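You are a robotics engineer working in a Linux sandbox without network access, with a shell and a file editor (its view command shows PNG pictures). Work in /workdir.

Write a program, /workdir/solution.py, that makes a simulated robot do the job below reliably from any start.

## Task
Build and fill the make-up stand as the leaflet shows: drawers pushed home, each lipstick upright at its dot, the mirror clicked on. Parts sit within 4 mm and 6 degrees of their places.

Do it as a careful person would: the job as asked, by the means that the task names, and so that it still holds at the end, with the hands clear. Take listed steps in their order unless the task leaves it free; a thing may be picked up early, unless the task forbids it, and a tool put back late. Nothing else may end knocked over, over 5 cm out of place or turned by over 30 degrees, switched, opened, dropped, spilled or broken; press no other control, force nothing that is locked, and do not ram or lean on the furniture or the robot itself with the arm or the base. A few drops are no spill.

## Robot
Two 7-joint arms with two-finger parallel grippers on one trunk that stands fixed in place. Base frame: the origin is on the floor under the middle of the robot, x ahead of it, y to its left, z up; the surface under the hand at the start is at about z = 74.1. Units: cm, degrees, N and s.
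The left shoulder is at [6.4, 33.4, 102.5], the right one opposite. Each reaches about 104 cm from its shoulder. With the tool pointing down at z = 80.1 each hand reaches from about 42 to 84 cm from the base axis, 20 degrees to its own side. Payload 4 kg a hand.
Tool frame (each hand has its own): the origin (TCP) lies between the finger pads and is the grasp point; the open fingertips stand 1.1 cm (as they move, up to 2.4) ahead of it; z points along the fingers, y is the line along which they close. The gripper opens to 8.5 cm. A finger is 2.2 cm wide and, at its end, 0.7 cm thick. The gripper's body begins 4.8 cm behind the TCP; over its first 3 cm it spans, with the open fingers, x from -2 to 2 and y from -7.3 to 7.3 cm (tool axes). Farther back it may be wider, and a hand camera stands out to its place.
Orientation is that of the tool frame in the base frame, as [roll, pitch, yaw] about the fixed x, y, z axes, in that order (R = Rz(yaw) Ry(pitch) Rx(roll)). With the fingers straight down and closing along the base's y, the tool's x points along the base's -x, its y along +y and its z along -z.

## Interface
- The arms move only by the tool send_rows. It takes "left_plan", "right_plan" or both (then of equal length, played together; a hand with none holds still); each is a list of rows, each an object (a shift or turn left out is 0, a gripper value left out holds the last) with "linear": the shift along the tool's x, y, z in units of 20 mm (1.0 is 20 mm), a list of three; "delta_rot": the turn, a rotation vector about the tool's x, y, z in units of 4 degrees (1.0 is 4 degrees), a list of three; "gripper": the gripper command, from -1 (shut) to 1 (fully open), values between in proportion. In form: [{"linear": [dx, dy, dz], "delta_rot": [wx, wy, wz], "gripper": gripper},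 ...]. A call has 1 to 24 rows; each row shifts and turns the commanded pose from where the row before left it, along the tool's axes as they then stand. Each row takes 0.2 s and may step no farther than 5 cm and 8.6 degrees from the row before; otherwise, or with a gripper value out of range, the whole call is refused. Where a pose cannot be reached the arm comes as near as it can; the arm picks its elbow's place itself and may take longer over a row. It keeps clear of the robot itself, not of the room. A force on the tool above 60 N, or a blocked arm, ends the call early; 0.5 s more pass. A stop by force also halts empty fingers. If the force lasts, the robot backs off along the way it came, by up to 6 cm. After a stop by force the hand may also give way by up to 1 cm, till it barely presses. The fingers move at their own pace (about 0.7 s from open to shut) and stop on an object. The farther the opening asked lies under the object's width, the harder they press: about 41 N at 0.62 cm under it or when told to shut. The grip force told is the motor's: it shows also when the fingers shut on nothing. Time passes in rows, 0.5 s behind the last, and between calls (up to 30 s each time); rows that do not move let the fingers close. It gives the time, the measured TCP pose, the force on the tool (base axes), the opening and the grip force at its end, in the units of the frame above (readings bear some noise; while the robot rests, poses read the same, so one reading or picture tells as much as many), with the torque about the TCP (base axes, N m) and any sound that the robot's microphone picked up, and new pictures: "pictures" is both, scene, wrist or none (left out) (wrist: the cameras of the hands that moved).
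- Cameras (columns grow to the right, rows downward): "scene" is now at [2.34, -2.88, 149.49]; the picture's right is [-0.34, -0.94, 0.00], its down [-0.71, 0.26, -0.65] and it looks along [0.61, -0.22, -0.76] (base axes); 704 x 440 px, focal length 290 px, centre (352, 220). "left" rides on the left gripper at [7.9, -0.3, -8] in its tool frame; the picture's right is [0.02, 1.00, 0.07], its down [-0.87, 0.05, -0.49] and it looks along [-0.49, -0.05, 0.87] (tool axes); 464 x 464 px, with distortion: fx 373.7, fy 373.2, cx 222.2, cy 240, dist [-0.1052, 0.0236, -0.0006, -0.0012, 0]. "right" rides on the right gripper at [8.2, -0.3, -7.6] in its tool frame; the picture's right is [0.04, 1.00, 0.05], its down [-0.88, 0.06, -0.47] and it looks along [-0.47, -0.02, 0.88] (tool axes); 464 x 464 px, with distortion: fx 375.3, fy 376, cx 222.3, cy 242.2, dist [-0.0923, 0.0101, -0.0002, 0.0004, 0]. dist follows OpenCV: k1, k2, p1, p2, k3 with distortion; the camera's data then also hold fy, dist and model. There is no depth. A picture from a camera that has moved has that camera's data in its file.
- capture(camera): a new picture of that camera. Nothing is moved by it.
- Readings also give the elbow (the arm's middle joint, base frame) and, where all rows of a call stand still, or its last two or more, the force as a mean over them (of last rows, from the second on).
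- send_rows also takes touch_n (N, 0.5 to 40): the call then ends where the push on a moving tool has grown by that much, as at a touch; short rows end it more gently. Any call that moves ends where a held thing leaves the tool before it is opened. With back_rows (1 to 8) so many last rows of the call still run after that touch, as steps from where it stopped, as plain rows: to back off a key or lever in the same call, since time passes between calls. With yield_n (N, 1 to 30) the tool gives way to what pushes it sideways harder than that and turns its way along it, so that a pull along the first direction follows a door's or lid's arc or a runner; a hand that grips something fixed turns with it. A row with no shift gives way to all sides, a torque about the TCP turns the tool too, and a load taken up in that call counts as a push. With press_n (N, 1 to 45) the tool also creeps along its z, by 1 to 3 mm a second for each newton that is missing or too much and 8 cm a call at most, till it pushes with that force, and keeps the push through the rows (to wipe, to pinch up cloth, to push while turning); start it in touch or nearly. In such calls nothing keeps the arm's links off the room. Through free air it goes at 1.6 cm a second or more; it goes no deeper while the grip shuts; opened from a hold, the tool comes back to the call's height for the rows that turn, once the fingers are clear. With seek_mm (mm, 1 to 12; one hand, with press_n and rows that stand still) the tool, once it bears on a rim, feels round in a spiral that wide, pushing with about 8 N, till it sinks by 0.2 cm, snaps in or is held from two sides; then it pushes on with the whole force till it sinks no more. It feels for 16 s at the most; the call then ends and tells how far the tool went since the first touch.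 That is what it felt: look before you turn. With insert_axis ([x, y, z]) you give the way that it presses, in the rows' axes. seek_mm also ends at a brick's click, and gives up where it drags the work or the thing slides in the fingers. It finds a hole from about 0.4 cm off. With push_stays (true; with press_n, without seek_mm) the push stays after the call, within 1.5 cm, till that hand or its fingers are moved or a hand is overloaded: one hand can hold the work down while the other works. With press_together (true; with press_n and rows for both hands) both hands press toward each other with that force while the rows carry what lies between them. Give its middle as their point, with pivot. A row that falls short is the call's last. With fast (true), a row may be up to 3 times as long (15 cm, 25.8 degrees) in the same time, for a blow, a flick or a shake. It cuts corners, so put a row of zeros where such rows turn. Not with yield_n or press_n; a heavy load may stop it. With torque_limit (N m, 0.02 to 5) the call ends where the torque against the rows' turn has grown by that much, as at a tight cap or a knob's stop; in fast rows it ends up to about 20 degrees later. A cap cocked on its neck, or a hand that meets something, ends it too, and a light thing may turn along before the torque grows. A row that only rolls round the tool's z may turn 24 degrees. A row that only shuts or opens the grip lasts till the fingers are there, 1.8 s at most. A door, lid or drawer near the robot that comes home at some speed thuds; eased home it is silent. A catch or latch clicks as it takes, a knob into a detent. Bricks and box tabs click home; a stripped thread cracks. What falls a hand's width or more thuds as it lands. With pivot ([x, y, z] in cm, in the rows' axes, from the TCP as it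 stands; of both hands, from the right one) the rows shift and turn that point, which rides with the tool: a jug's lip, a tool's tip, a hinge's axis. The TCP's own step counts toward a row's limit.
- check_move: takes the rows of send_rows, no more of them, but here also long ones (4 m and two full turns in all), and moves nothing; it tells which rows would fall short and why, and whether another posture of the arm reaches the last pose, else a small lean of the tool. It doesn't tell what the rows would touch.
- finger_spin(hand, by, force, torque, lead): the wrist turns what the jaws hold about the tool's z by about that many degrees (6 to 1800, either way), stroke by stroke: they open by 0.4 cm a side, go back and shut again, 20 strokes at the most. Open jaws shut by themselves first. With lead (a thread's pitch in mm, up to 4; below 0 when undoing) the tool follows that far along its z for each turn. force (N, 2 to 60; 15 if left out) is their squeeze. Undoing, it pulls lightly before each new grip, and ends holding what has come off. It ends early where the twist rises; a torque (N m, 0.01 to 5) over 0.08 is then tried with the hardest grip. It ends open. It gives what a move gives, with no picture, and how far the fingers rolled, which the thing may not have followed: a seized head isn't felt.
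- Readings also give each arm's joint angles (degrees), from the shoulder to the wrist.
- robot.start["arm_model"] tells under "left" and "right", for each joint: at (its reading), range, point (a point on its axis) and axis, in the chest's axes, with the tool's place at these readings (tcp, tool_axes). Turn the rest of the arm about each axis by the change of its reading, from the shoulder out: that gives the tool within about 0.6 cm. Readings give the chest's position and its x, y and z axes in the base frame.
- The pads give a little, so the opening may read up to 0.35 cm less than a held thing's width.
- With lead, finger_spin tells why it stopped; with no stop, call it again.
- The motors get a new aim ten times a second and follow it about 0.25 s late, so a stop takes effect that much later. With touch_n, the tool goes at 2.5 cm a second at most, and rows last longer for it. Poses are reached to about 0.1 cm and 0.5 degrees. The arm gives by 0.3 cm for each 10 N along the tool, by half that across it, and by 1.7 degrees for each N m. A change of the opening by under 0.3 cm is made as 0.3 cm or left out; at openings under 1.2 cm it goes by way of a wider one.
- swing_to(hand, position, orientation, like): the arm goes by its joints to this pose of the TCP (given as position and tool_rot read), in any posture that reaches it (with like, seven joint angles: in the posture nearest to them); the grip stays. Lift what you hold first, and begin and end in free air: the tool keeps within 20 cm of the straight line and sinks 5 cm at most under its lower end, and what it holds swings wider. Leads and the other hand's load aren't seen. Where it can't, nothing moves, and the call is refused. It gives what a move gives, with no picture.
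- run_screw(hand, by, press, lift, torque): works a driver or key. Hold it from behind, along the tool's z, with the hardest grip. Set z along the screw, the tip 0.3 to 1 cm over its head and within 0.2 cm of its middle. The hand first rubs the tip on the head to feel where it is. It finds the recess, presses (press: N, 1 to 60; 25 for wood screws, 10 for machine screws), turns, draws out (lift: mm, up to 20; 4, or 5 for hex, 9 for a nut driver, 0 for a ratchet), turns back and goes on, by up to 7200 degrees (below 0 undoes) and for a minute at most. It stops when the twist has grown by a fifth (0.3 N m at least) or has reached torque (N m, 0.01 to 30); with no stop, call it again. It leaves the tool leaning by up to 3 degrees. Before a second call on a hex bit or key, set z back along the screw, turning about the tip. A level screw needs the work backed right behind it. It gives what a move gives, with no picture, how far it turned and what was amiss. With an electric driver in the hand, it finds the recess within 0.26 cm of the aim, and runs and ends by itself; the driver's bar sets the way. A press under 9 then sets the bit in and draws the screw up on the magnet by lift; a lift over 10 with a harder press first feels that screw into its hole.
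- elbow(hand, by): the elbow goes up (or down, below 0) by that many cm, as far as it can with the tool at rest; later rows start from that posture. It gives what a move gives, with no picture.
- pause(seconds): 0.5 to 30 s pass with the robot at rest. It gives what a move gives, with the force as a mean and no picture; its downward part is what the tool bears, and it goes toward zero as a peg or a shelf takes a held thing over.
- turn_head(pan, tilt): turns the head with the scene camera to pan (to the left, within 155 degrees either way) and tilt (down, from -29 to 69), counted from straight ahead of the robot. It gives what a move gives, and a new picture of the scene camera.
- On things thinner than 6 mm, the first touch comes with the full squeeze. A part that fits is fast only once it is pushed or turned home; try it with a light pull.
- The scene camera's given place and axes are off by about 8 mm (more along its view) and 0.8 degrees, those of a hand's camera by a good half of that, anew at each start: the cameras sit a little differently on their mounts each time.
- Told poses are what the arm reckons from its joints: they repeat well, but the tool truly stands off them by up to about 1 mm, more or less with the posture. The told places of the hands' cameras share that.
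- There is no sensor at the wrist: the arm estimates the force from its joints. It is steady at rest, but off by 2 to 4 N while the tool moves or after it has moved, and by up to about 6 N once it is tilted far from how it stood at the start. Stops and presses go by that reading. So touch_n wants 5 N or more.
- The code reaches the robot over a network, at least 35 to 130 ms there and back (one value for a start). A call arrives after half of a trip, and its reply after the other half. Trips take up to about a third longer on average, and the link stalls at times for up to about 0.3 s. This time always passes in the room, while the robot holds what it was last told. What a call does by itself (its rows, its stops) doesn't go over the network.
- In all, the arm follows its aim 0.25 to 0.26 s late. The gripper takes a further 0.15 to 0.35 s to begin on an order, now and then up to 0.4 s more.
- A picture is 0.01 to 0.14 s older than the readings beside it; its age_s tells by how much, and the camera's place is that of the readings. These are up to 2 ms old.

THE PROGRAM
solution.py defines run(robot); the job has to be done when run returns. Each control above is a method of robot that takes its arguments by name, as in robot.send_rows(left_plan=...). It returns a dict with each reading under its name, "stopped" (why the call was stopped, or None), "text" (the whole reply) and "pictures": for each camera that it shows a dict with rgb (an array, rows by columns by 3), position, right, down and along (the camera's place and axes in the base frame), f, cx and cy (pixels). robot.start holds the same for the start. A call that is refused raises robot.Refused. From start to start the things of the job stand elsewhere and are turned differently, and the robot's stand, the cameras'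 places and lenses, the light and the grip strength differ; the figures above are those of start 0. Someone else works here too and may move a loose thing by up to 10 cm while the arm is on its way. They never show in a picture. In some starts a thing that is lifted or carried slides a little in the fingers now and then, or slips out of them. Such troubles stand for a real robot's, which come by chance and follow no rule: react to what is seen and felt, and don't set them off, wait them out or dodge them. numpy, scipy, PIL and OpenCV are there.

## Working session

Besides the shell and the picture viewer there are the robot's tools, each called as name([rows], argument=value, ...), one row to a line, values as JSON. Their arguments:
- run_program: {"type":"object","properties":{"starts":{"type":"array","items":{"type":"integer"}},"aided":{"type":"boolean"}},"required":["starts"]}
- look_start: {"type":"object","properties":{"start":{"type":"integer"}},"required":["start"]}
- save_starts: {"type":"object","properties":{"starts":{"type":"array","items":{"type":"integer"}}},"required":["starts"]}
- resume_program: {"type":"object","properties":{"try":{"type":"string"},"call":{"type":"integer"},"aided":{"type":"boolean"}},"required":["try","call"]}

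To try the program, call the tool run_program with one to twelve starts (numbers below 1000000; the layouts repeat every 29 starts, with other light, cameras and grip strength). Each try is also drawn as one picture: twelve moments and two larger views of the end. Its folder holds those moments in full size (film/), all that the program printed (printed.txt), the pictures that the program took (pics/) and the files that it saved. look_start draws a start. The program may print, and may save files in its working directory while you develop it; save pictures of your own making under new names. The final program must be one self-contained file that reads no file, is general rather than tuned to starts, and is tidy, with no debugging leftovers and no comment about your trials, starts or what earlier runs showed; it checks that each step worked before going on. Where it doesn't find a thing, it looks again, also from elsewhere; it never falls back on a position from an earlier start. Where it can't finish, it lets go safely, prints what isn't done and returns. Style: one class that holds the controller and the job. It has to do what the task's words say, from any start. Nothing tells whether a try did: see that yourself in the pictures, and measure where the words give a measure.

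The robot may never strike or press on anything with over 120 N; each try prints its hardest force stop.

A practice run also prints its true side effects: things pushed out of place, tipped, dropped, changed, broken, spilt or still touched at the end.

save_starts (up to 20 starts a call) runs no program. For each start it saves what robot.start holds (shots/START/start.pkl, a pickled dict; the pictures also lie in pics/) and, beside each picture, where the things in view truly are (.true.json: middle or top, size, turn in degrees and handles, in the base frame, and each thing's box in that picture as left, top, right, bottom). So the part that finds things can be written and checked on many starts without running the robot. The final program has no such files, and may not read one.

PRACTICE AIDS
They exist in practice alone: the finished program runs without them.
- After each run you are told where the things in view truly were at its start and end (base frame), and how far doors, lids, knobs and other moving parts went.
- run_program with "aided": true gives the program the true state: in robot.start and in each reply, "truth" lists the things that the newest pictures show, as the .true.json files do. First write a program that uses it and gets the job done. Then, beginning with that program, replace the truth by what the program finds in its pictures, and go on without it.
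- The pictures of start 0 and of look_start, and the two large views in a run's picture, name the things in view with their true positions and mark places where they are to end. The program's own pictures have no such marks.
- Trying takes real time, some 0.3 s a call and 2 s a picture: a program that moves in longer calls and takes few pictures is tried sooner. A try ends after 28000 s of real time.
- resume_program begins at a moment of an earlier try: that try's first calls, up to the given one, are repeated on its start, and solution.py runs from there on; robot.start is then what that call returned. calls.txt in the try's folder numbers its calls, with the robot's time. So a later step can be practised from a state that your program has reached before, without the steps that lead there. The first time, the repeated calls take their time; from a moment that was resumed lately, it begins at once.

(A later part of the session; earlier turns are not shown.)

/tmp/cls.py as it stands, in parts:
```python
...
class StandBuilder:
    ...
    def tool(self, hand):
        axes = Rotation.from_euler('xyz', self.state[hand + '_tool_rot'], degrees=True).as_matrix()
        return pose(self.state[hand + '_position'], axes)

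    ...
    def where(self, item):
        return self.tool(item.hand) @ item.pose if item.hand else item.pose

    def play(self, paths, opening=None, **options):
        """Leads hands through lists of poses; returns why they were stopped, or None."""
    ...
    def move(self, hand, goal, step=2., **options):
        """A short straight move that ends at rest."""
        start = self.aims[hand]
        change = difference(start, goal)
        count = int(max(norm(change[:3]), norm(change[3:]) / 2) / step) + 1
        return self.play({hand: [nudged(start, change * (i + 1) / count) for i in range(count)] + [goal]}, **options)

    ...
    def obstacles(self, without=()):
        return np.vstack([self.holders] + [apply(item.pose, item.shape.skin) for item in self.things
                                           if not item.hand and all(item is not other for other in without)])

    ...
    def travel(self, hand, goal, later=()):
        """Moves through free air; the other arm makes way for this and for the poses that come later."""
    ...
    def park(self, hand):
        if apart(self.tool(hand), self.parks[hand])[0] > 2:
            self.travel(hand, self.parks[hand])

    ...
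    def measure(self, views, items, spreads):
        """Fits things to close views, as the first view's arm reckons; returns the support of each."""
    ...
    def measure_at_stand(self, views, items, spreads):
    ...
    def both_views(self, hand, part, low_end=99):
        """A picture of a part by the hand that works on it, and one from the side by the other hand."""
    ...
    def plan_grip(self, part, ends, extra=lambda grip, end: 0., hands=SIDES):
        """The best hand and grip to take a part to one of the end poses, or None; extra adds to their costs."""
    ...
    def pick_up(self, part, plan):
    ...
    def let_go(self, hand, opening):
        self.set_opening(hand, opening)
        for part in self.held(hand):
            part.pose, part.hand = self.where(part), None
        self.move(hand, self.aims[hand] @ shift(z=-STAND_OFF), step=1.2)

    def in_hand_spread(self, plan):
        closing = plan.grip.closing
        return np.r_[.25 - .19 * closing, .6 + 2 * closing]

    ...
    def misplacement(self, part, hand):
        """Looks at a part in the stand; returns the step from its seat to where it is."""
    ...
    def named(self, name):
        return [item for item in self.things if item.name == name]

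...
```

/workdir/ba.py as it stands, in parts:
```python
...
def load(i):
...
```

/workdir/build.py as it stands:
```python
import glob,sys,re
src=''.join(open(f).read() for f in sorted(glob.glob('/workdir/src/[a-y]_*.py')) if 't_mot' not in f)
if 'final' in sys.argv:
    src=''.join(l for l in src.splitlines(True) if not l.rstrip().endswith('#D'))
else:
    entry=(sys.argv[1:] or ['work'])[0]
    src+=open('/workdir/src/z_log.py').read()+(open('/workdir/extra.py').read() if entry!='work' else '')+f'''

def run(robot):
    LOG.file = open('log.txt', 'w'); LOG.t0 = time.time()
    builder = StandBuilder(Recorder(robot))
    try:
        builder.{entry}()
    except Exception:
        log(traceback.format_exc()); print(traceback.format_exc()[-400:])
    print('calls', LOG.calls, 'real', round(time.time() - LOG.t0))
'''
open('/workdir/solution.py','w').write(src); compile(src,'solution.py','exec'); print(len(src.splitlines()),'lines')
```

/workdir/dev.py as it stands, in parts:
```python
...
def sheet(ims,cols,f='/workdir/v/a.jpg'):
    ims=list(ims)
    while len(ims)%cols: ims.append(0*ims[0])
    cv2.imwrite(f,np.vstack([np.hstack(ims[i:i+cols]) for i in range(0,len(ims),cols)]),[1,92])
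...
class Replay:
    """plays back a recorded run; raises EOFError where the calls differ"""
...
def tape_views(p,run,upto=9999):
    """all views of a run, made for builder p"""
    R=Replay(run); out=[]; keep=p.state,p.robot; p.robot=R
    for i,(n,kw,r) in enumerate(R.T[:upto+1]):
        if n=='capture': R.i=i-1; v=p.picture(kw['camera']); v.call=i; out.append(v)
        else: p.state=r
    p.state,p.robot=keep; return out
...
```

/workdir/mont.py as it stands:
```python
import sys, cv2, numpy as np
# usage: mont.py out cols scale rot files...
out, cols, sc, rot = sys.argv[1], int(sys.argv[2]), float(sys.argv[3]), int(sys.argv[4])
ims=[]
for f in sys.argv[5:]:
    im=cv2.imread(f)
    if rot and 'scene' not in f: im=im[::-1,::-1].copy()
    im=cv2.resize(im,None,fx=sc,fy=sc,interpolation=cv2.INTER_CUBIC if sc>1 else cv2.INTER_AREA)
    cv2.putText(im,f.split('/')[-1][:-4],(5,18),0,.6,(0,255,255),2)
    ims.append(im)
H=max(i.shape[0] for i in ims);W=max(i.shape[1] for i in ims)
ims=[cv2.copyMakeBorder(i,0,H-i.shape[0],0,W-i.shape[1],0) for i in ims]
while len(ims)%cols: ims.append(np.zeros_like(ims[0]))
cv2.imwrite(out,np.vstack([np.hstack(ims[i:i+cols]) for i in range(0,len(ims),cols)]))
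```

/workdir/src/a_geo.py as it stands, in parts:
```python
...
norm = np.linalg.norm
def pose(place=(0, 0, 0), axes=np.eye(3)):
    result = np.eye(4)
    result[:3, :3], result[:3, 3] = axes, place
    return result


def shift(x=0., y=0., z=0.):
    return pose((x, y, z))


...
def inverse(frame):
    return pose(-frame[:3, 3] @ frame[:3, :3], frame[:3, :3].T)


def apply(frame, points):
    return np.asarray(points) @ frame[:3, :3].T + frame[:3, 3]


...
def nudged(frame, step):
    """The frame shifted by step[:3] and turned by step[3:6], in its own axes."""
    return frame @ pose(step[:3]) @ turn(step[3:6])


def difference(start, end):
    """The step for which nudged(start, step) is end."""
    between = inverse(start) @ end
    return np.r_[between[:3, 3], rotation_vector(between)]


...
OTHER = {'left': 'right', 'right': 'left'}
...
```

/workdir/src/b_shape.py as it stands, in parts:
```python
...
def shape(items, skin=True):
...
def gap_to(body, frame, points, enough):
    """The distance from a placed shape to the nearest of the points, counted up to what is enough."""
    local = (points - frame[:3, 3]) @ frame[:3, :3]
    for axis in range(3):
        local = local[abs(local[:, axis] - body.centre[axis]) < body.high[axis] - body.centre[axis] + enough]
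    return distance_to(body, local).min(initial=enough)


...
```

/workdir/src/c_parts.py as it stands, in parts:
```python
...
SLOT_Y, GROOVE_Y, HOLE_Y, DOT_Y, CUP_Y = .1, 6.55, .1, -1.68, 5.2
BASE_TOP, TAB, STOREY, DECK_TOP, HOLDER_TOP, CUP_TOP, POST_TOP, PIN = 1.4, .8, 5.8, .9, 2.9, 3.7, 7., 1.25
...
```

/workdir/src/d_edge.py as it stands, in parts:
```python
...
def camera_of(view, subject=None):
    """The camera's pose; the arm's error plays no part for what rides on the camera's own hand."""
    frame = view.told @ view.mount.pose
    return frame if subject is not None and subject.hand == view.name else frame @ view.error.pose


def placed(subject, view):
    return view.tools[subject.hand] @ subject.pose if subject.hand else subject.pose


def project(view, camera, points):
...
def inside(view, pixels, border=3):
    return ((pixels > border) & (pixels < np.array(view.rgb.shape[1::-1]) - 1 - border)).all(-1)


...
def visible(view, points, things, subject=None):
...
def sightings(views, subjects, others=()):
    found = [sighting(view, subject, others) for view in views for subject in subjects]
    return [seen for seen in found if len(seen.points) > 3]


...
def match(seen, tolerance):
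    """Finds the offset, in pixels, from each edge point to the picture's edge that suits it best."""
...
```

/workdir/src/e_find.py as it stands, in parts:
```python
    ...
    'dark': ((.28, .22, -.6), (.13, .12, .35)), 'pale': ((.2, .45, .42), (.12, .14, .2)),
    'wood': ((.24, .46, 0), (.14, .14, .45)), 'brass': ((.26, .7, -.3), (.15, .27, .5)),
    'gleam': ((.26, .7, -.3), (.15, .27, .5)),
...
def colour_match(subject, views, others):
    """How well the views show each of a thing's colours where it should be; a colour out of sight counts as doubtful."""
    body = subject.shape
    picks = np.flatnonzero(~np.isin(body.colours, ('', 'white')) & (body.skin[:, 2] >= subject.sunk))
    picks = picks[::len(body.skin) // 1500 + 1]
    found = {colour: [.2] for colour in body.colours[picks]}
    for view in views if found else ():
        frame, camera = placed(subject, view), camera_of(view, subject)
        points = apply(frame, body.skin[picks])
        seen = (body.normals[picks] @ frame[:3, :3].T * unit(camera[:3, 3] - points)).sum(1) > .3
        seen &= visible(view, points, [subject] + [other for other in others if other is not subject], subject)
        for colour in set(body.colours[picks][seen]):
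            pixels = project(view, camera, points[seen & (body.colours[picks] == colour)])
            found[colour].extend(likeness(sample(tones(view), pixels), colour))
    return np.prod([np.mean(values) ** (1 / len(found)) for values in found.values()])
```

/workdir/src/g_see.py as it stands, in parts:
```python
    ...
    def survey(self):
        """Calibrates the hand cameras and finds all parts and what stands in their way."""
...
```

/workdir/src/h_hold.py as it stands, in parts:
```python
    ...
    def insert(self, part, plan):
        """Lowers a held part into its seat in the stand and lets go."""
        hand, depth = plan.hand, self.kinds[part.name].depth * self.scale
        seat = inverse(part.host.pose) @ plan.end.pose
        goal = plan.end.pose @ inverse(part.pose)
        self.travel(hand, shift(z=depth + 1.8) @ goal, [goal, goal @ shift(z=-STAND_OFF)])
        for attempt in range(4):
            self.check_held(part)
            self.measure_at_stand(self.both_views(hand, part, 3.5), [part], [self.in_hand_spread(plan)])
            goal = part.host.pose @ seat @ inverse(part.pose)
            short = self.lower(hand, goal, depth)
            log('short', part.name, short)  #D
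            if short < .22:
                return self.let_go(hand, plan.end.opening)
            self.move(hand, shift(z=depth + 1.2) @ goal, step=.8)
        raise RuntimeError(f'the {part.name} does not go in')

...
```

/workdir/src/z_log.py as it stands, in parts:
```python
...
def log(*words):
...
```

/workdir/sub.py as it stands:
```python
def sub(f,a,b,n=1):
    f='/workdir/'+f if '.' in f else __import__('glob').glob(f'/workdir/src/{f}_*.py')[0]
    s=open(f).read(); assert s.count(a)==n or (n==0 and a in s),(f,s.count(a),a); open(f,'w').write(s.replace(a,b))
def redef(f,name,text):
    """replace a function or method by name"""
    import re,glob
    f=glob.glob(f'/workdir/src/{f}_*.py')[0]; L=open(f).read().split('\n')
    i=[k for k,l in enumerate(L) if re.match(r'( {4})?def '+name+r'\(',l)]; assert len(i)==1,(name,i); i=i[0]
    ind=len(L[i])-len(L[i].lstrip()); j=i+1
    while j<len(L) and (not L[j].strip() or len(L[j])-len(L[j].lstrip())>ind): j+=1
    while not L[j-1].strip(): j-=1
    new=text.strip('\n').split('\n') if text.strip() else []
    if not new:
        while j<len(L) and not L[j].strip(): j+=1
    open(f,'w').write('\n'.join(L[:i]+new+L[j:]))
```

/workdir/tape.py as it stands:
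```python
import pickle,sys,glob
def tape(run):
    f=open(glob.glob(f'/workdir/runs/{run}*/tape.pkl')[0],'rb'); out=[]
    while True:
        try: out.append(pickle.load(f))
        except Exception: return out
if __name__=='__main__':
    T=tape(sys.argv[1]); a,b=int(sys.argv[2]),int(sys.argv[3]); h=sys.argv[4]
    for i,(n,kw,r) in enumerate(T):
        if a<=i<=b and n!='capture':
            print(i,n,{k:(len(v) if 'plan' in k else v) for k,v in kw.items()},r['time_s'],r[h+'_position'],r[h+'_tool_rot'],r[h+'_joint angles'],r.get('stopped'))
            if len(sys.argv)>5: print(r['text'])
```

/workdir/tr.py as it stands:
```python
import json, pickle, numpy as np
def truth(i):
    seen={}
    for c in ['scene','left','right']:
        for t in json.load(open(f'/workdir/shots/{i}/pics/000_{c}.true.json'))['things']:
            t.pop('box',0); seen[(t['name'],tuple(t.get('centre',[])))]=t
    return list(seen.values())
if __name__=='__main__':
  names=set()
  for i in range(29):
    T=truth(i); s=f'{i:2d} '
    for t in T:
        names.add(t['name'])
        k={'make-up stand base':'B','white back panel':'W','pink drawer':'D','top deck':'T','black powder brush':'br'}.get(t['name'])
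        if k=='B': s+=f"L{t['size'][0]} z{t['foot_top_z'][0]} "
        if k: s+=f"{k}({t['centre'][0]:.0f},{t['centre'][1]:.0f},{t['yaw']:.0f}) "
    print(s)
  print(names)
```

```bash
cd /workdir && cat >> dev.py <<'EOF'
def crops(p,V,t,centre=None,half=None,n=8,size=200,draw=True):
    """zoomed crops of a thing in the views that show it"""
    c=apply(p.where(t),t.shape.centre if centre is None else centre); half=half or t.shape.radius*1.1; out=[]
    for v in sorted(V,key=lambda v:norm(v.told[:3,3]-c)):
        if t.hand: c=apply(placed(t,v),t.shape.centre if centre is None else centre)
        C=camera_of(v,t)
        if inside(v,project(v,C,c)) and visible(v,c[None],[])[0] or t.hand:
            u=project(v,C,c); r=half*v.focal[0]/norm(C[:3,3]-c); k=size/2/r
            M=np.array([[k,0,size/2-k*u[0]],[0,k,size/2-k*u[1]]]); im=cv2.warpAffine(np.uint8(255*(v.rgb[:,:,::-1]/255)**.8),M,(size,size),flags=cv2.INTER_CUBIC)
            for s in sightings([v],[t],p.things) if draw else ():
                match(s,1.)
                for q,o,w in zip(s.pixels,s.offsets,s.strength): cv2.circle(im,tuple(np.rint((M@np.r_[q,1])*8).astype(int).tolist()),8,(0,255,0) if abs(o)<1.2 and w>.4 else (0,0,255),-1,cv2.LINE_AA,3)
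            out.append(im)
    return (out+[np.zeros((size,size,3),np.uint8)]*n)[:n]
def offline(i,run):
    p=StandBuilder(Replay(run)); p.__dict__.update(pickle.load(open(f'/workdir/w/{i}.pkl','rb'))); return p,tape_views(p,run,60)
EOF
cat > /tmp/a.py <<'EOF'
from dev import *
p,V=offline(20,'013'); V=V[:20]
ims=[]
for t in p.named('drawer'): ims+=crops(p,V,t,[0,-7,3],3)
for t in p.named('upright')[1:]: ims+=crops(p,V,t); print(t.pose[:3,3])
sheet(ims,8)
EOF
python /tmp/a.py
```

```text
[53.85 44.89 74.89]
[55.7  41.61 74.92]
```

View /workdir/v/a.jpg

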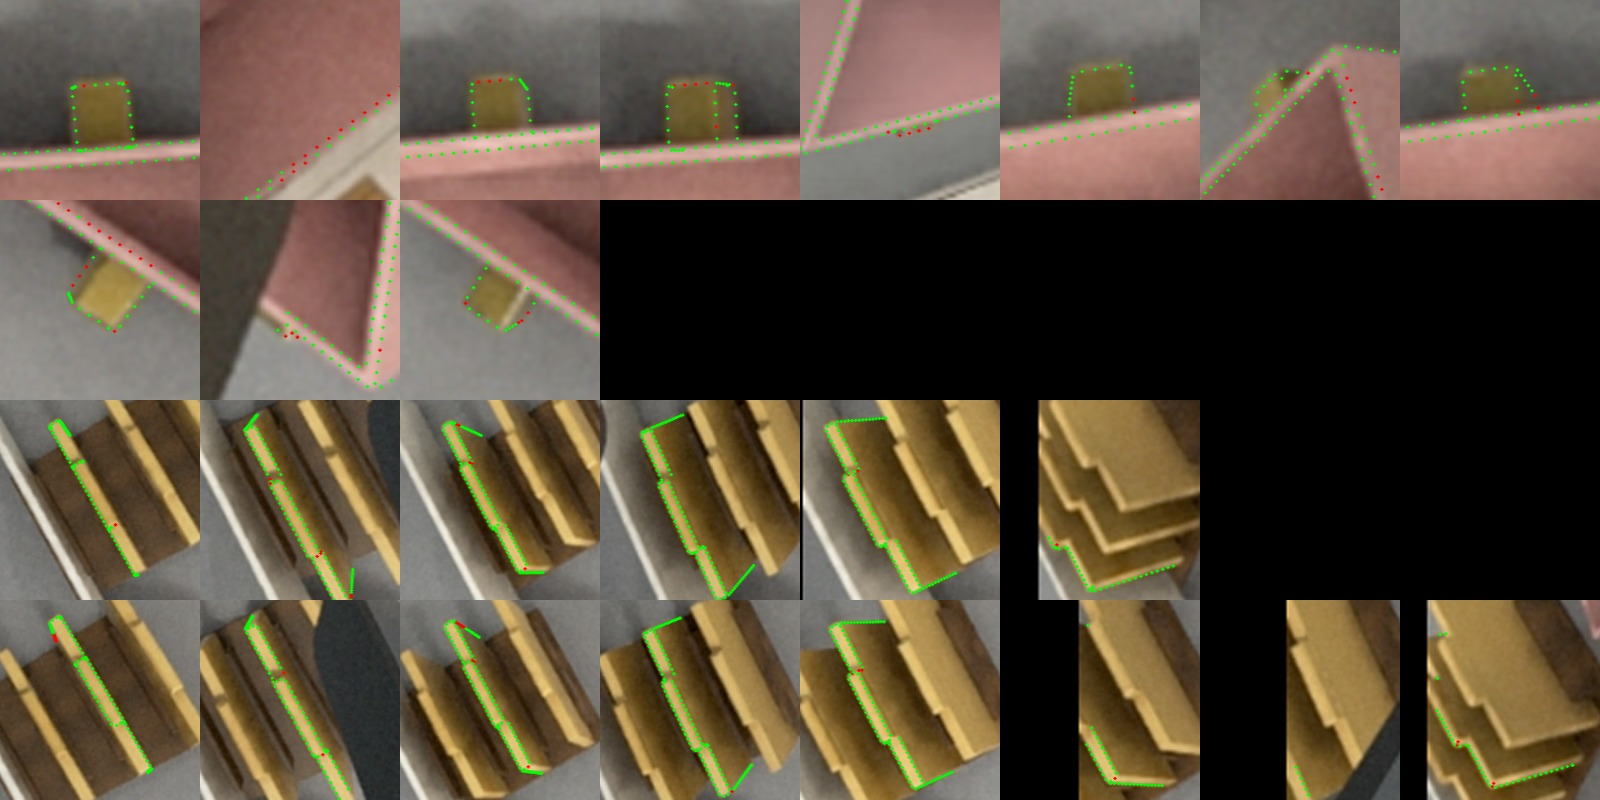

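```bash
cd /workdir && python - <<'EOF'
from sub import *
sub('e',"""    picks = np.flatnonzero(~np.isin(body.colours, ('', 'white')) & (body.skin[:, 2] >= subject.sunk))
    picks = picks[::len(body.skin) // 1500 + 1]
""","""    _, labels, counts = np.unique(body.colours, return_inverse=True, return_counts=True)
    picks = np.flatnonzero(~np.isin(body.colours, ('', 'white')) & (body.skin[:, 2] >= subject.sunk)
                           & (np.random.default_rng(0).random(len(labels)) < 250 / counts[labels]))
""")
sub('e',"'wood': ((.24, .46, 0), (.14, .14, .45))","'wood': ((.25, .52, 0), (.14, .22, .5))")
EOF
python build.py test; python /tmp/q.py 013
```

```text
1451 lines
20: base61 deck52 draw62 draw59 base87 deck77 draw86 draw80 leaf68 upri72 back89 upri86 upri68 ruby51 rose62 cora69 plum53 coco53 onyx59 powd53 powd48 shad61 shad54 post56 mirr44 34 s
```

run_program(starts=[20], aided=true)

```text
start 20: the program ran to its end; ended at 251 s after 130 calls; force stops 0; side effects: none; picture: runs/014_start20/film.png
truly, at the start (base frame, cm): make-up stand base middle [56.9, 1.9, 75.2], turned -152.0 degrees; upright panel middle [53.9, 44.8, 78.4], turned 119.0 degrees; upright panel middle [55.8, 41.6, 78.4], turned 119.0 degrees; upright panel middle [57.6, 38.3, 78.4], turned 119.0 degrees; white back panel middle [52.1, 48.1, 78.0], turned 29.0 degrees; pink drawer middle [46.4, 18.9, 77.2], turned -123.0 degrees; pink drawer middle [63.4, 22.3, 77.2], turned 95.0 degrees; top deck middle [82.2, -13.0, 76.3], turned 17.0 degrees; ruby lipstick middle [59.8, -13.9, 78.0], turned -53.0 degrees; rose lipstick middle [58.6, -19.8, 78.0], turned -61.0 degrees; coral lipstick middle [68.4, -51.2, 78.0], turned -146.0 degrees; plum lipstick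 middle [56.9, -34.7, 78.0], turned -58.0 degrees; cocoa lipstick middle [56.0, -12.4, 78.0], turned 167.0 degrees; onyx lipstick middle [74.7, -31.0, 78.0], turned -76.0 degrees; black powder brush middle [46.4, -17.4, 81.2], turned 127.0 degrees; teal shadow brush middle [50.8, -35.6, 80.5], turned -90.0 degrees
truly, at the end (base frame, cm): make-up stand base middle [56.9, 1.9, 75.2], turned -152.0 degrees; upright panel middle [47.2, -3.3, 78.6], turned -152.0 degrees; upright panel middle [66.7, 7.0, 78.6], turned -152.0 degrees; upright panel middle [57.0, 1.8, 78.6], turned -152.0 degrees; white back panel middle [59.8, -3.5, 78.2], turned 28.0 degrees; pink drawer middle [46.4, 18.9, 77.2], turned -123.0 degrees; pink drawer middle [63.4, 22.3, 77.2], turned 95.0 degrees; top deck middle [82.2, -13.0, 76.3], turned 17.0 degrees; ruby lipstick middle [59.8, -13.9, 78.0], turned -53.0 degrees; rose lipstick middle [58.6, -19.8, 78.0], turned -61.0 degrees; coral lipstick middle [68.4, -51.2, 78.0], turned -146.0 degrees; plum lipstick middle [56.9, -34.7, 78.0], turned -58.0 degrees; cocoa lipstick middle [56.0, -12.4, 78.0], turned 167.0 degrees; onyx lipstick middle [74.7, -31.0, 78.0], turned -76.0 degrees; black powder brush middle [46.4, -17.4, 81.2], turned 127.0 degrees; teal shadow brush middle [50.8, -35.6, 80.5], turned -90.0 degrees
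t(deck, self.base, 0, SLOT_Y, BASE_TOP + STOREY)
    ~~~^^^^^^^^^^^^^^^^^^^^^^^^^^^^^^^^^^^^^^^^^^^^^^^
  File "solution.py", line 1361, in put
    self.pick_up(part, plan)
    ~~~~~~~~~~~~^^^^^^^^^^^^
  File "solution.py", line 1278, in pick_up
    hand, turned = plan.hand, inverse(part.pose) @ plan.start.pose
                   ^^^^^^^^^
AttributeError: 'NoneType' object has no attribute 'hand'

calls 130 real 226
```

```bash
cd /workdir && sed -n '/plan upright/,$p' runs/014_start20/log.txt | head -24 | cut -c1-220; echo ....; sed -n '/plan upright/,$p' runs/014_start20/log.txt | tail -n +25 | grep -v '   \. ' | head -42 | cut -c1-220; ls runs/014_start20/*.jpg
```

```text
43 94s plan upright left [0 0 5.2] 0 cost 2.52 1.73 0.79 open 2.10 3.10
44 96s    . l 2 [41.57 45.12 97.69] err [-0.14 0.03 -0.07] 0.33 F [-0.2 0.5 0.3] open 2.04  
45 97s    . l 13 [55.63 41.58 88.11] err [-0.09 0.02 -0.09] 0.44 F [-0.7 -0.1 -0.6] open 2.04  
46 98s measure upright 0.91 [0.01 -0.06 0 0.05 0.08 -0.09]
47 99s    . l 3 [55.68 41.66 85.61] err [-0.09 0.03 -0.09] 0.48 F [0.1 1.5 0.3] open 2.04  
48 100s    . l 4 [55.64 41.66 81.12] err [-0.12 0.02 -0.08] 0.48 F [-0.5 0.5 -0.2] open 2.04 {'touch_n': 9} 
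49 101s    . l 2 [55.65 41.66 81.13] err [-0.11 0.02 -0.07] 0.48 F [-0.4 0.6 -0.3] open 0.76  
50 103s    . l 7 [55.69 41.63 85.36] err [-0.07 -0.01 -0.04] 0.47 F [-0.2 0.8 -1.4] open 0.76  
51 107s    . l 17 [66.78 7.02 83.92] err [0.05 0.04 0] 0.24 F [0.2 -0.7 -0.4] open 0.76  
51 107s look_at right 24.51
54 117s    . r 49 [56.64 -10.96 91.17] err [-0.09 0.09 -0.02] 0.06 F [1.1 -1.8 -3] open 8.51  
56 118s measure upright 0.75 [-0.02 0 0.05 -0.19 0.2 -0.09] base 0.92 [-0.09 0.04 0 -0.05 0.04 -0.08] [-0.01 0.12 0.04 -0.09 -0.09 0.01]
57 119s    . l 2 [66.92 7.05 83.05] err [0.1 0.07 -0.02] 0.21 F [-0.3 0.4 -1.2] open 0.76  
58 120s    . l 3 [66.91 7.01 82.45] err [0.09 0.03 -0.02] 0.21 F [-0.5 0.4 0.1] open 0.76  
59 122s    . l 7 [66.87 7.01 81.35] err [0.13 0.07 0.06] 0.25 F [0 0.8 2.2] open 0.76 {'touch_n': 7} 
59 122s short upright 0.02
60 123s    . l 2 [66.83 6.99 81.3] err [0.09 0.05 0.01] 0.25 F [0.1 0.1 0.6] open 3.08  
61 124s    . l 7 [66.8 7.05 88.37] err [0.04 0.07 0.08] 0.35 F [-0.3 0.9 -0.3] open 3.08  
61 124s look_at right 20.03
63 126s measure upright 0.79 [-0.02 0.05 0.02 0.01 0.61 -0.14] base 0.93 [-0.01 0.04 -0.02 -0.06 0.05 0.05] [-0.04 0.15 0.02 -0.09 -0.04 -0.06]
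63 126s PLACED upright [0.01 0.01 0 0.02 0.22 -0.15]
63 126s plan upright left [0 0 5.2] 0 cost 1.21 1.23 -0.02 open 3.10 3.10
64 126s    . l 2 [66.79 7.06 88.31] err [0.03 0.08 0.02] 0.30 F [-0.3 0.8 -0.3] open 3.08  
65 128s    . l 14 [57.41 38.32 88.07] err [-0.14 0.01 -0.11] 0.37 F [0 0.2 -0.3] open 3.08  
....
66 129s measure upright 0.87 [0.01 -0.05 0 0 0.04 0.08]
73 146s look_at right 25.72
77 152s measure upright 0.73 [-0.01 -0.01 0.04 -0.08 0.1 -0.11] base 0.91 [0.1 -0.01 -0.03 0.08 -0.07 -0.01] [-0.11 0.01 -0.06 -0.02 -0.08 -0.06]
80 155s short upright 0.59
81 157s look_at right 20.86
83 158s measure upright 0.71 [0 0.02 -0.02 -0.15 0 0.02] base 0.92 [-0.03 0.02 -0.02 0.04 0 0.03] [-0.13 0.02 -0.05 -0.03 -0.11 -0.09]
86 162s short upright 0.04
88 164s look_at right 21.63
90 165s measure upright 0.79 [0.01 0.07 0.05 0.19 -0.08 0.01] base 0.90 [-0.01 0 0.02 0.01 -0.02 0.03] [-0.13 0.03 -0.04 -0.02 -0.09 -0.08]
90 165s PLACED upright [0 0.03 0.01 0.04 0.03 0.04]
90 165s plan upright left [0 0 5.2] 0 cost 2.94 2.60 0.34 open 2.10 3.10
93 169s measure upright 0.94 [-0.01 0 0 0.05 0.19 0.19]
100 185s look_at right 31.19
104 192s measure upright 0.82 [0 -0.05 0.05 -0.16 0.05 -0.15] base 0.87 [0.01 -0.02 0.02 0.01 0 -0.09] [-0.05 0.04 -0.03 -0.07 -0.13 0]
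107 196s short upright 0.09
109 199s look_at right 26.34
111 200s measure upright 0.81 [0.05 -0.06 -0.1 -0.58 -0.22 0.01] base 0.85 [0.01 0 0.01 0.01 -0.03 0.02] [-0.05 0.03 -0.03 -0.07 -0.13 -0.02]
111 200s PLACED upright [0.02 -0.03 -0.02 -0.13 -0.32 0.05]
111 200s plan back panel left [-5 0 5.5] 0 cost 3.53 1.20 0.68 open 3.00 3.00
114 203s measure back panel 0.96 [0.01 0.01 0 -0.45 -0.05 0.16]
119 212s look_at right 23.29
123 219s measure back panel 0.86 [-0.07 0.05 0.01 0.5 -0.05 0.03] base 0.83 [0.03 -0.01 0.01 0.02 0.04 0.05] [0.02 0 -0.04 0 0.08 0]
126 222s short back panel 0.05
128 225s look_at right 17.78
130 226s measure back panel 0.91 [-0.04 0.01 -0.1 0.26 0.29 -0.08] base 0.80 [0 -0.05 -0.02 -0.04 0.03 -0.01] [0.01 0.01 -0.01 0 0.13 -0.04]
130 226s PLACED back panel [0.03 0.02 -0.05 -0.18 0.06 0.01]
130 226s plan deck None
130 226s Traceback (most recent call last):
  File "solution.py", line 1448, in run
    builder.test()
    ~~~~~~~~~~~~^^
  File "solution.py", line 1369, in test
    put(deck, self.base, 0, SLOT_Y, BASE_TOP + STOREY)
    ~~~^^^^^^^^^^^^^^^^^^^^^^^^^^^^^^^^^^^^^^^^^^^^^^^
  File "solution.py", line 1361, in put
    self.pick_up(part, plan)
    ~~~~~~~~~~~~^^^^^^^^^^^^
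  File "solution.py", line 1278, in pick_up
    hand, turned = plan.hand, inverse(part.pose) @ plan.start.pose
                   ^^^^^^^^^
AttributeError: 'NoneType' object has no attribute 'hand'

runs/014_start20/fit_0046_upright.jpg
runs/014_start20/fit_0056_upright.jpg
runs/014_start20/fit_0063_upright.jpg
runs/014_start20/fit_0066_upright.jpg
runs/014_start20/fit_0077_upright.jpg
runs/014_start20/fit_0083_upright.jpg
runs/014_start20/fit_0090_upright.jpg
runs/014_start20/fit_0093_upright.jpg
runs/014_start20/fit_0104_upright.jpg
runs/014_start20/fit_0111_upright.jpg
runs/014_start20/fit_0114_back.jpg
runs/014_start20/fit_0123_back.jpg
runs/014_start20/fit_0130_back.jpg
```

```bash
cd /workdir && awk '$1>=77 && $1<=87' runs/014_start20/log.txt | cut -c1-200; python mont.py v/a.jpg 1 .8 0 runs/014_start20/fit_0077_upright.jpg runs/014_start20/fit_0123_back.jpg
```

```text
77 152s measure upright 0.73 [-0.01 -0.01 0.04 -0.08 0.1 -0.11] base 0.91 [0.1 -0.01 -0.03 0.08 -0.07 -0.01] [-0.11 0.01 -0.06 -0.02 -0.08 -0.06]
78 153s    . l 2 [57.15 1.78 83.08] err [0.13 0.04 0.08] 0.27 F [-0.9 0.1 -0.4] open 0.76  
79 154s    . l 3 [57.16 1.77 82.45] err [0.14 0.03 0.05] 0.27 F [0 1 -0.3] open 0.76  
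80 155s    . l 7 [57.1 1.77 81.84] err [0.22 0.05 0.69] 0.54 F [0.1 0.1 -0.5] open 0.76 {'touch_n': 7} stopped in row 6 (left hand): the force on the tool changed by as much as was asked; the commande
80 155s short upright 0.59
81 157s    . l 3 [57.02 1.76 83.25] err [0 0.02 0.05] 0.47 F [-0.6 0.5 -1.2] open 0.76  
81 157s look_at right 20.86
83 158s measure upright 0.71 [0 0.02 -0.02 -0.15 0 0.02] base 0.92 [-0.03 0.02 -0.02 0.04 0 0.03] [-0.13 0.02 -0.05 -0.03 -0.11 -0.09]
84 159s    . l 2 [57.12 1.77 83.05] err [0.07 0 0.05] 0.47 F [0.2 0.4 -0.1] open 0.76  
85 160s    . l 4 [57.08 1.71 82.42] err [0.03 -0.06 0.02] 0.43 F [0.9 0 -0.4] open 0.76  
86 162s    . l 7 [57.06 1.73 81.29] err [0.04 -0.09 0.12] 0.50 F [-0.5 0.6 1.7] open 0.76 {'touch_n': 7} 
86 162s short upright 0.04
87 163s    . l 2 [57.04 1.79 81.22] err [0.02 -0.03 0.05] 0.50 F [0.3 0.8 -0.4] open 3.08  
```

View /workdir/v/a.jpg

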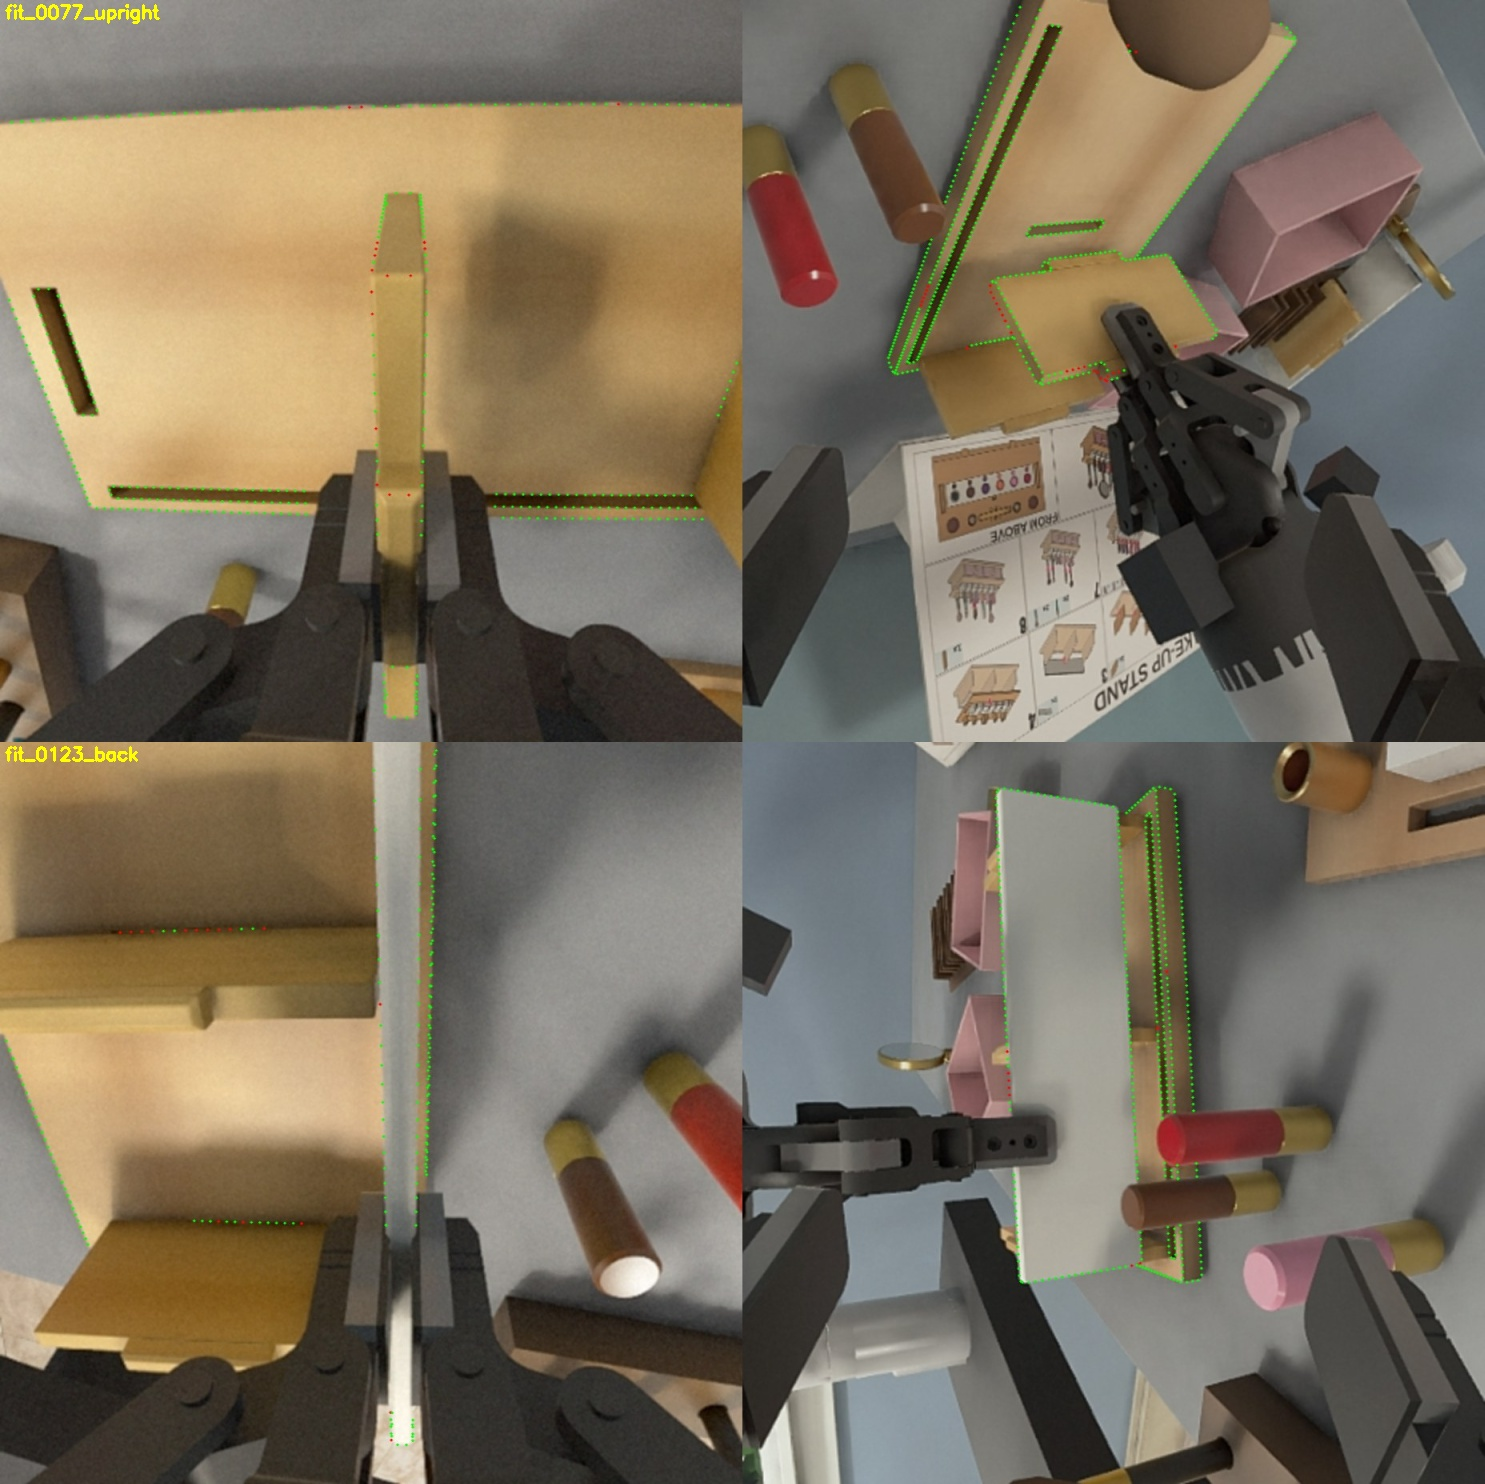

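```bash
cd /workdir && python tr.py | cut -c1-130 | sed 's/br([^)]*)//g; s/z7[0-9.]* //' | head -29
```

```text
 0 L25.4 B(65,-16,160) W(71,31,-141) D(50,5,-121) D(72,2,-85) T(69,-50,-76)  
 1 L25.9 B(70,-6,-92) W(64,37,-175) D(52,1,-50) D(71,16,-94) T(84,-39,-69)  
 2 L25.9 B(65,19,-78) W(58,65,-135) D(45,29,-168) D(67,42,101) T(85,-9,-178)  
 3 L25.3 B(72,-0,-87) W(76,50,168) D(53,8,-66) D(72,26,-13) T(74,-37,76)  
 4 L25.8 B(73,-6,172) W(62,44,-169) D(48,10,-168) D(62,17,167) T(76,-40,-55)  
 5 L25.5 B(64,8,-163) W(62,51,-26) D(50,24,-41) D(70,33,-52) T(94,-7,-88)  
 6 L26.2 B(70,15,104) W(55,66,-172) D(49,30,-77) D(66,38,-56) T(88,-17,153)  
 7 L25.5 B(70,16,101) W(47,58,-157) D(50,22,18) D(64,36,-74) T(77,-13,121)  
 8 L25.1 B(70,9,169) W(67,54,39) D(58,31,-91) D(76,29,99) T(80,-25,70)  
 9 L25.8 B(85,-12,20) W(71,39,-20) D(60,10,4) D(81,17,50) T(93,-40,2)  
10 L25.4 B(57,-22,-174) W(71,24,169) D(50,-0,-47) D(69,-4,-85) T(77,-54,96)  
11 L25.1 B(70,14,115) W(58,59,156) D(48,21,176) D(69,36,-58) T(83,-26,61)  
12 L25.9 B(75,-17,-41) W(73,29,180) D(62,5,68) D(82,0,-102) T(86,-44,-179)  
13 L26.2 B(70,-14,-31) W(79,32,-4) D(70,7,179) D(87,8,171) T(70,-54,2)  
14 L26.3 B(56,2,-20) W(71,44,-11) D(47,24,-97) D(71,17,-164) T(85,-16,123)  
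15 L24.5 B(65,-20,-21) W(82,17,120) D(56,-1,-115) D(83,-3,-134) T(72,-59,-85)  
16 L25.4 B(61,-10,24) W(58,35,163) D(46,12,-92) D(66,12,-102) T(80,-43,-168)  
17 L24.7 B(64,-4,-26) W(77,42,169) D(66,19,-108) D(81,16,-92) T(74,-38,-87)  
18 L25.5 B(72,5,117) W(65,47,-13) D(56,24,-103) D(75,28,-97) T(88,-18,-136)  
19 L25.2 B(64,-20,-103) W(75,27,142) D(57,8,-19) D(75,2,-106) T(88,-40,-159)  
20 L24.7 B(57,2,-152) W(52,48,29) D(46,19,-123) D(63,22,95) T(82,-13,17)  
21 L25.7 B(69,9,15) W(61,51,-177) D(50,27,4) D(70,25,-78) T(95,-8,98)  
22 L26.3 B(58,-10,-30) W(67,36,171) D(59,8,-88) D(74,7,170) T(72,-38,159)  
23 L24.5 B(71,-4,88) W(75,41,174) D(58,17,-106) D(79,18,-102) T(83,-34,-82)  
24 L24.4 B(54,15,-175) W(58,61,-147) D(46,31,-102) D(63,33,-72) T(79,-14,90)  
25 L25.4 B(61,19,139) W(62,67,-153) D(46,40,-70) D(62,42,-83) T(93,-7,119)  
26 L24.7 B(64,17,-62) W(55,65,43) D(46,39,22) D(62,44,-80) T(92,5,171)  
27 L24.9 B(71,4,58) W(67,49,175) D(55,25,-82) D(72,26,-92) T(86,-23,-70)  
28 L25.0 B(49,13,-154) W(56,59,-153) D(44,26,111) D(69,30,-102) T(84,-3,-113)  
```

```bash
cd /workdir && df -h . | tail -1 && du -sh runs/014_start20 && ls -la runs/014_start20/world.pkl && python - <<'EOF'
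from sub import *
redef('h','lower','''
    def steer(self, hand, goal, tip):
        """Moves to a pose and takes out the arm's lag until a point on the tool is in place; returns the offset of the aim."""
        lead = np.zeros(3)
        for _ in range(4):
            self.move(hand, pose(lead) @ goal, step=.5)
            miss = apply(goal, tip) - apply(self.tool(hand), tip)
            if norm(miss[:2]) < .04:
                break
            lead += .8 * miss
        return lead

    def lower(self, part, end, depth):
        """Lowers a held part into a seat of that depth; returns how far it stops short."""
        hand, goal = part.hand, end @ inverse(part.pose)
        self.move(hand, shift(z=depth + 1) @ goal)
        lead = self.steer(hand, shift(z=depth + .25) @ goal, part.pose[:3, 3])
        self.move(hand, pose(lead - .06 * Z) @ goal, step=.22, touch_n=7)
        return self.where(part)[2, 3] - end[2, 3]
''')
sub('h','short = self.lower(hand, goal, depth)','short = self.lower(part, part.host.pose @ seat, depth)')
EOF
cat > extra.py <<'EOF'


def exp(self):
    self.survey(); self.stand=[self.base]; s=self.scale
    deck=self.named('deck')[0]; k=self.kinds['deck']; k.grips=[g for g in k.grips if g.width<3]
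    plan=self.plan_grip(deck,[deck.pose]); home=deck.pose; h=plan.hand
    self.pick_up(deck,plan); p0=deck.pose
    for i in range(3):
        self.measure(self.both_views(h,deck),[deck],[[.1,.3,.5,5,1,1]]); log('IN HAND',difference(p0,deck.pose))
        r=self.robot.pause(seconds=8); log('F',np.array(r[h+'_wrist_force']),np.array(r[h+'_torque']),r[h+'_gripper_force'])
        a=self.aims[h]; self.move(h,shift(-5,0,8)@a,step=4.5); self.move(h,a,step=4.5)
    log('short',self.lower(deck,home,.3)); self.let_go(h,4)
    part=self.named('upright')[0]; end=self.base.pose@shift(0,SLOT_Y*s,(BASE_TOP-TAB)*s); seat=inverse(self.base.pose)@end
    plan=self.plan_grip(part,[end]); h=plan.hand; seat=inverse(self.base.pose)@plan.end.pose
    self.pick_up(part,plan); goal=plan.end.pose@inverse(part.pose)
    self.travel(h,shift(z=2.6)@goal,[goal])
    self.measure_at_stand(self.both_views(h,part,3.5),[part],[self.in_hand_spread(plan)])
    log('short',self.lower(part,self.base.pose@seat,.8))
    self.park(OTHER[h])
    B=self.base.pose; pts=self.obstacles([self.base]); a=self.aims[h]
    opts=[np.r_[x,y,0,0,0,w] for x in range(-10,11,2) for y in range(-10,11,2) for w in (-40,-20,20,40)]
    opts=[o for o in opts if nudged(B,o)[0,3]>54 and all(gap_to(self.base.shape,nudged(B,o*t),pts,2)>.8 for t in np.linspace(.1,1,10))]
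    o=max(opts,key=lambda o:norm(o*[1,1,1,1,1,.3])); log('drag',o,nudged(B,o))
    for lo in (0,10):
        self.play({h:[nudged(B,o*t/20)@inverse(B)@a for t in range(lo+1,lo+11)]})
    self.base.pose=nudged(B,o)
    self.let_go(h,3)
    part.host,part.seat=self.base,seat; self.misplacement(part,h)
StandBuilder.exp=exp
EOF
python build.py exp
```

```text
/dev/vda        252G  2.6G   79G   4% /
44M	runs/014_start20
-rw-r--r-- 1 agent agent 2214722 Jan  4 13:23 runs/014_start20/world.pkl
1491 lines
```

run_program(starts=[14,24], aided=true)

```text
start 14: the program ran to its end; ended at 165 s after 69 calls; force stops 0; side effects: none; picture: runs/015_start14/film.png
truly, at the start (base frame, cm): make-up stand base middle [56.1, 1.5, 74.1], turned -20.0 degrees; upright panel middle [70.4, 40.5, 77.5], turned 79.0 degrees; upright panel middle [70.8, 38.0, 77.5], turned 75.0 degrees; upright panel middle [68.9, 32.7, 77.5], turned 79.0 degrees; white back panel middle [71.2, 44.4, 77.1], turned -11.0 degrees; pink drawer middle [46.7, 23.6, 76.2], turned -97.0 degrees; pink drawer middle [71.3, 16.8, 76.2], turned -164.0 degrees; top deck middle [85.2, -15.6, 75.3], turned 123.0 degrees; ruby lipstick middle [60.4, -44.9, 77.0], turned -110.0 degrees; rose lipstick middle [62.5, -16.3, 77.0], turned -115.0 degrees; coral lipstick middle [44.7, -30.0, 77.0], turned 61.0 degrees; plum lipstick middle [61.5, -32.4, 77.0], turned -134.0 degrees; cocoa lipstick middle [57.2, -19.9, 77.0], turned 51.0 degrees; onyx lipstick middle [49.1, -18.6, 77.0], turned 126.0 degrees; black powder brush middle [42.1, -18.9, 80.5], turned 159.0 degrees; teal shadow brush middle [41.1, -23.3, 79.7], turned -134.0 degrees
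truly, at the end (base frame, cm): make-up stand base middle [56.1, 1.5, 74.1], turned -20.0 degrees; upright panel middle [70.4, 40.5, 77.5], turned 79.0 degrees; upright panel middle [70.8, 38.0, 77.5], turned 75.0 degrees; upright panel middle [68.9, 32.7, 77.5], turned 79.0 degrees; white back panel middle [71.2, 44.4, 77.1], turned -11.0 degrees; pink drawer middle [46.7, 23.6, 76.2], turned -97.0 degrees; pink drawer middle [71.3, 16.8, 76.2], turned -164.0 degrees; top deck middle [85.3, -15.5, 75.3], turned 123.0 degrees; ruby lipstick middle [60.4, -44.9, 77.0], turned -110.0 degrees; rose lipstick middle [62.5, -16.3, 77.0], turned -115.0 degrees; coral lipstick middle [44.7, -30.0, 77.0], turned 61.0 degrees; plum lipstick middle [61.5, -32.4, 77.0], turned -134.0 degrees; cocoa lipstick middle [57.2, -19.9, 77.0], turned 51.0 degrees; onyx lipstick middle [49.1, -18.6, 77.0], turned 126.0 degrees; black powder brush middle [42.1, -18.9, 80.5], turned 159.0 degrees; teal shadow brush middle [41.1, -23.3, 79.7], turned -134.0 degrees
Traceback (most recent call last):
  File "solution.py", line 1488, in run
    builder.exp()
    ~~~~~~~~~~~^^
  File "solution.py", line 1466, in exp
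    plan=self.plan_grip(part,[end]); h=plan.hand; seat=inverse(self.base.pose)@plan.end.pose
                                       ^^^^^^^^^
AttributeError: 'NoneType' object has no attribute 'hand'

calls 69 real 155

start 24: the program ran to its end; ended at 311 s after 122 calls; force stops 0; side effects: none; picture: runs/015_start24/film.png
truly, at the start (base frame, cm): make-up stand base middle [54.5, 14.9, 74.1], turned -175.0 degrees; upright panel middle [58.2, 58.5, 77.2], turned 120.0 degrees; upright panel middle [62.2, 54.8, 77.2], turned 123.0 degrees; upright panel middle [64.2, 51.7, 77.2], turned 123.0 degrees; white back panel middle [58.2, 61.1, 76.8], turned -147.0 degrees; pink drawer middle [46.1, 31.0, 76.0], turned -102.0 degrees; pink drawer middle [62.6, 33.0, 76.0], turned -72.0 degrees; top deck middle [78.7, -13.7, 75.1], turned 90.0 degrees; ruby lipstick middle [62.8, -33.6, 76.7], turned 159.0 degrees; rose lipstick middle [60.8, -3.3, 76.7], turned -72.0 degrees; coral lipstick middle [66.8, -28.5, 76.7], turned -25.0 degrees; plum lipstick middle [53.8, -3.8, 76.7], turned -46.0 degrees; cocoa lipstick middle [62.5, -16.7, 76.7], turned 137.0 degrees; onyx lipstick middle [60.6, -21.5, 76.7], turned 111.0 degrees; black powder brush middle [45.3, -3.6, 80.0], turned 77.0 degrees; teal shadow brush middle [45.8, -7.7, 79.2], turned -153.0 degrees
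truly, at the end (base frame, cm): make-up stand base middle [54.5, 14.9, 74.1], turned -175.0 degrees; upright panel middle [58.2, 58.5, 77.2], turned 120.0 degrees; upright panel middle [62.2, 54.8, 77.2], turned 123.0 degrees; white back panel middle [58.2, 61.1, 76.8], turned -147.0 degrees; pink drawer middle [46.1, 31.0, 76.0], turned -102.0 degrees; pink drawer middle [62.6, 33.0, 76.0], turned -72.0 degrees; top deck middle [78.8, -13.6, 75.1], turned 90.0 degrees; ruby lipstick middle [62.8, -33.6, 76.7], turned 159.0 degrees; rose lipstick middle [60.8, -3.3, 76.7], turned -72.0 degrees; coral lipstick middle [66.8, -28.5, 76.7], turned -25.0 degrees; plum lipstick middle [53.8, -3.8, 76.7], turned -46.0 degrees; cocoa lipstick middle [62.5, -16.7, 76.7], turned 137.0 degrees; onyx lipstick middle [60.6, -21.5, 76.7], turned 111.0 degrees; black powder brush middle [45.3, -3.6, 80.0], turned 77.0 degrees; teal shadow brush middle [45.8, -7.7, 79.2], turned -153.0 degrees; teal shadow brush middle [46.8, -16.0, 79.2], turned 45.0 degrees
Traceback (most recent call last):
  File "solution.py", line 1488, in run
    builder.exp()
    ~~~~~~~~~~~^^
  File "solution.py", line 1466, in exp
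    plan=self.plan_grip(part,[end]); h=plan.hand; seat=inverse(self.base.pose)@plan.end.pose
                                       ^^^^^^^^^
AttributeError: 'NoneType' object has no attribute 'hand'

calls 122 real 342
```

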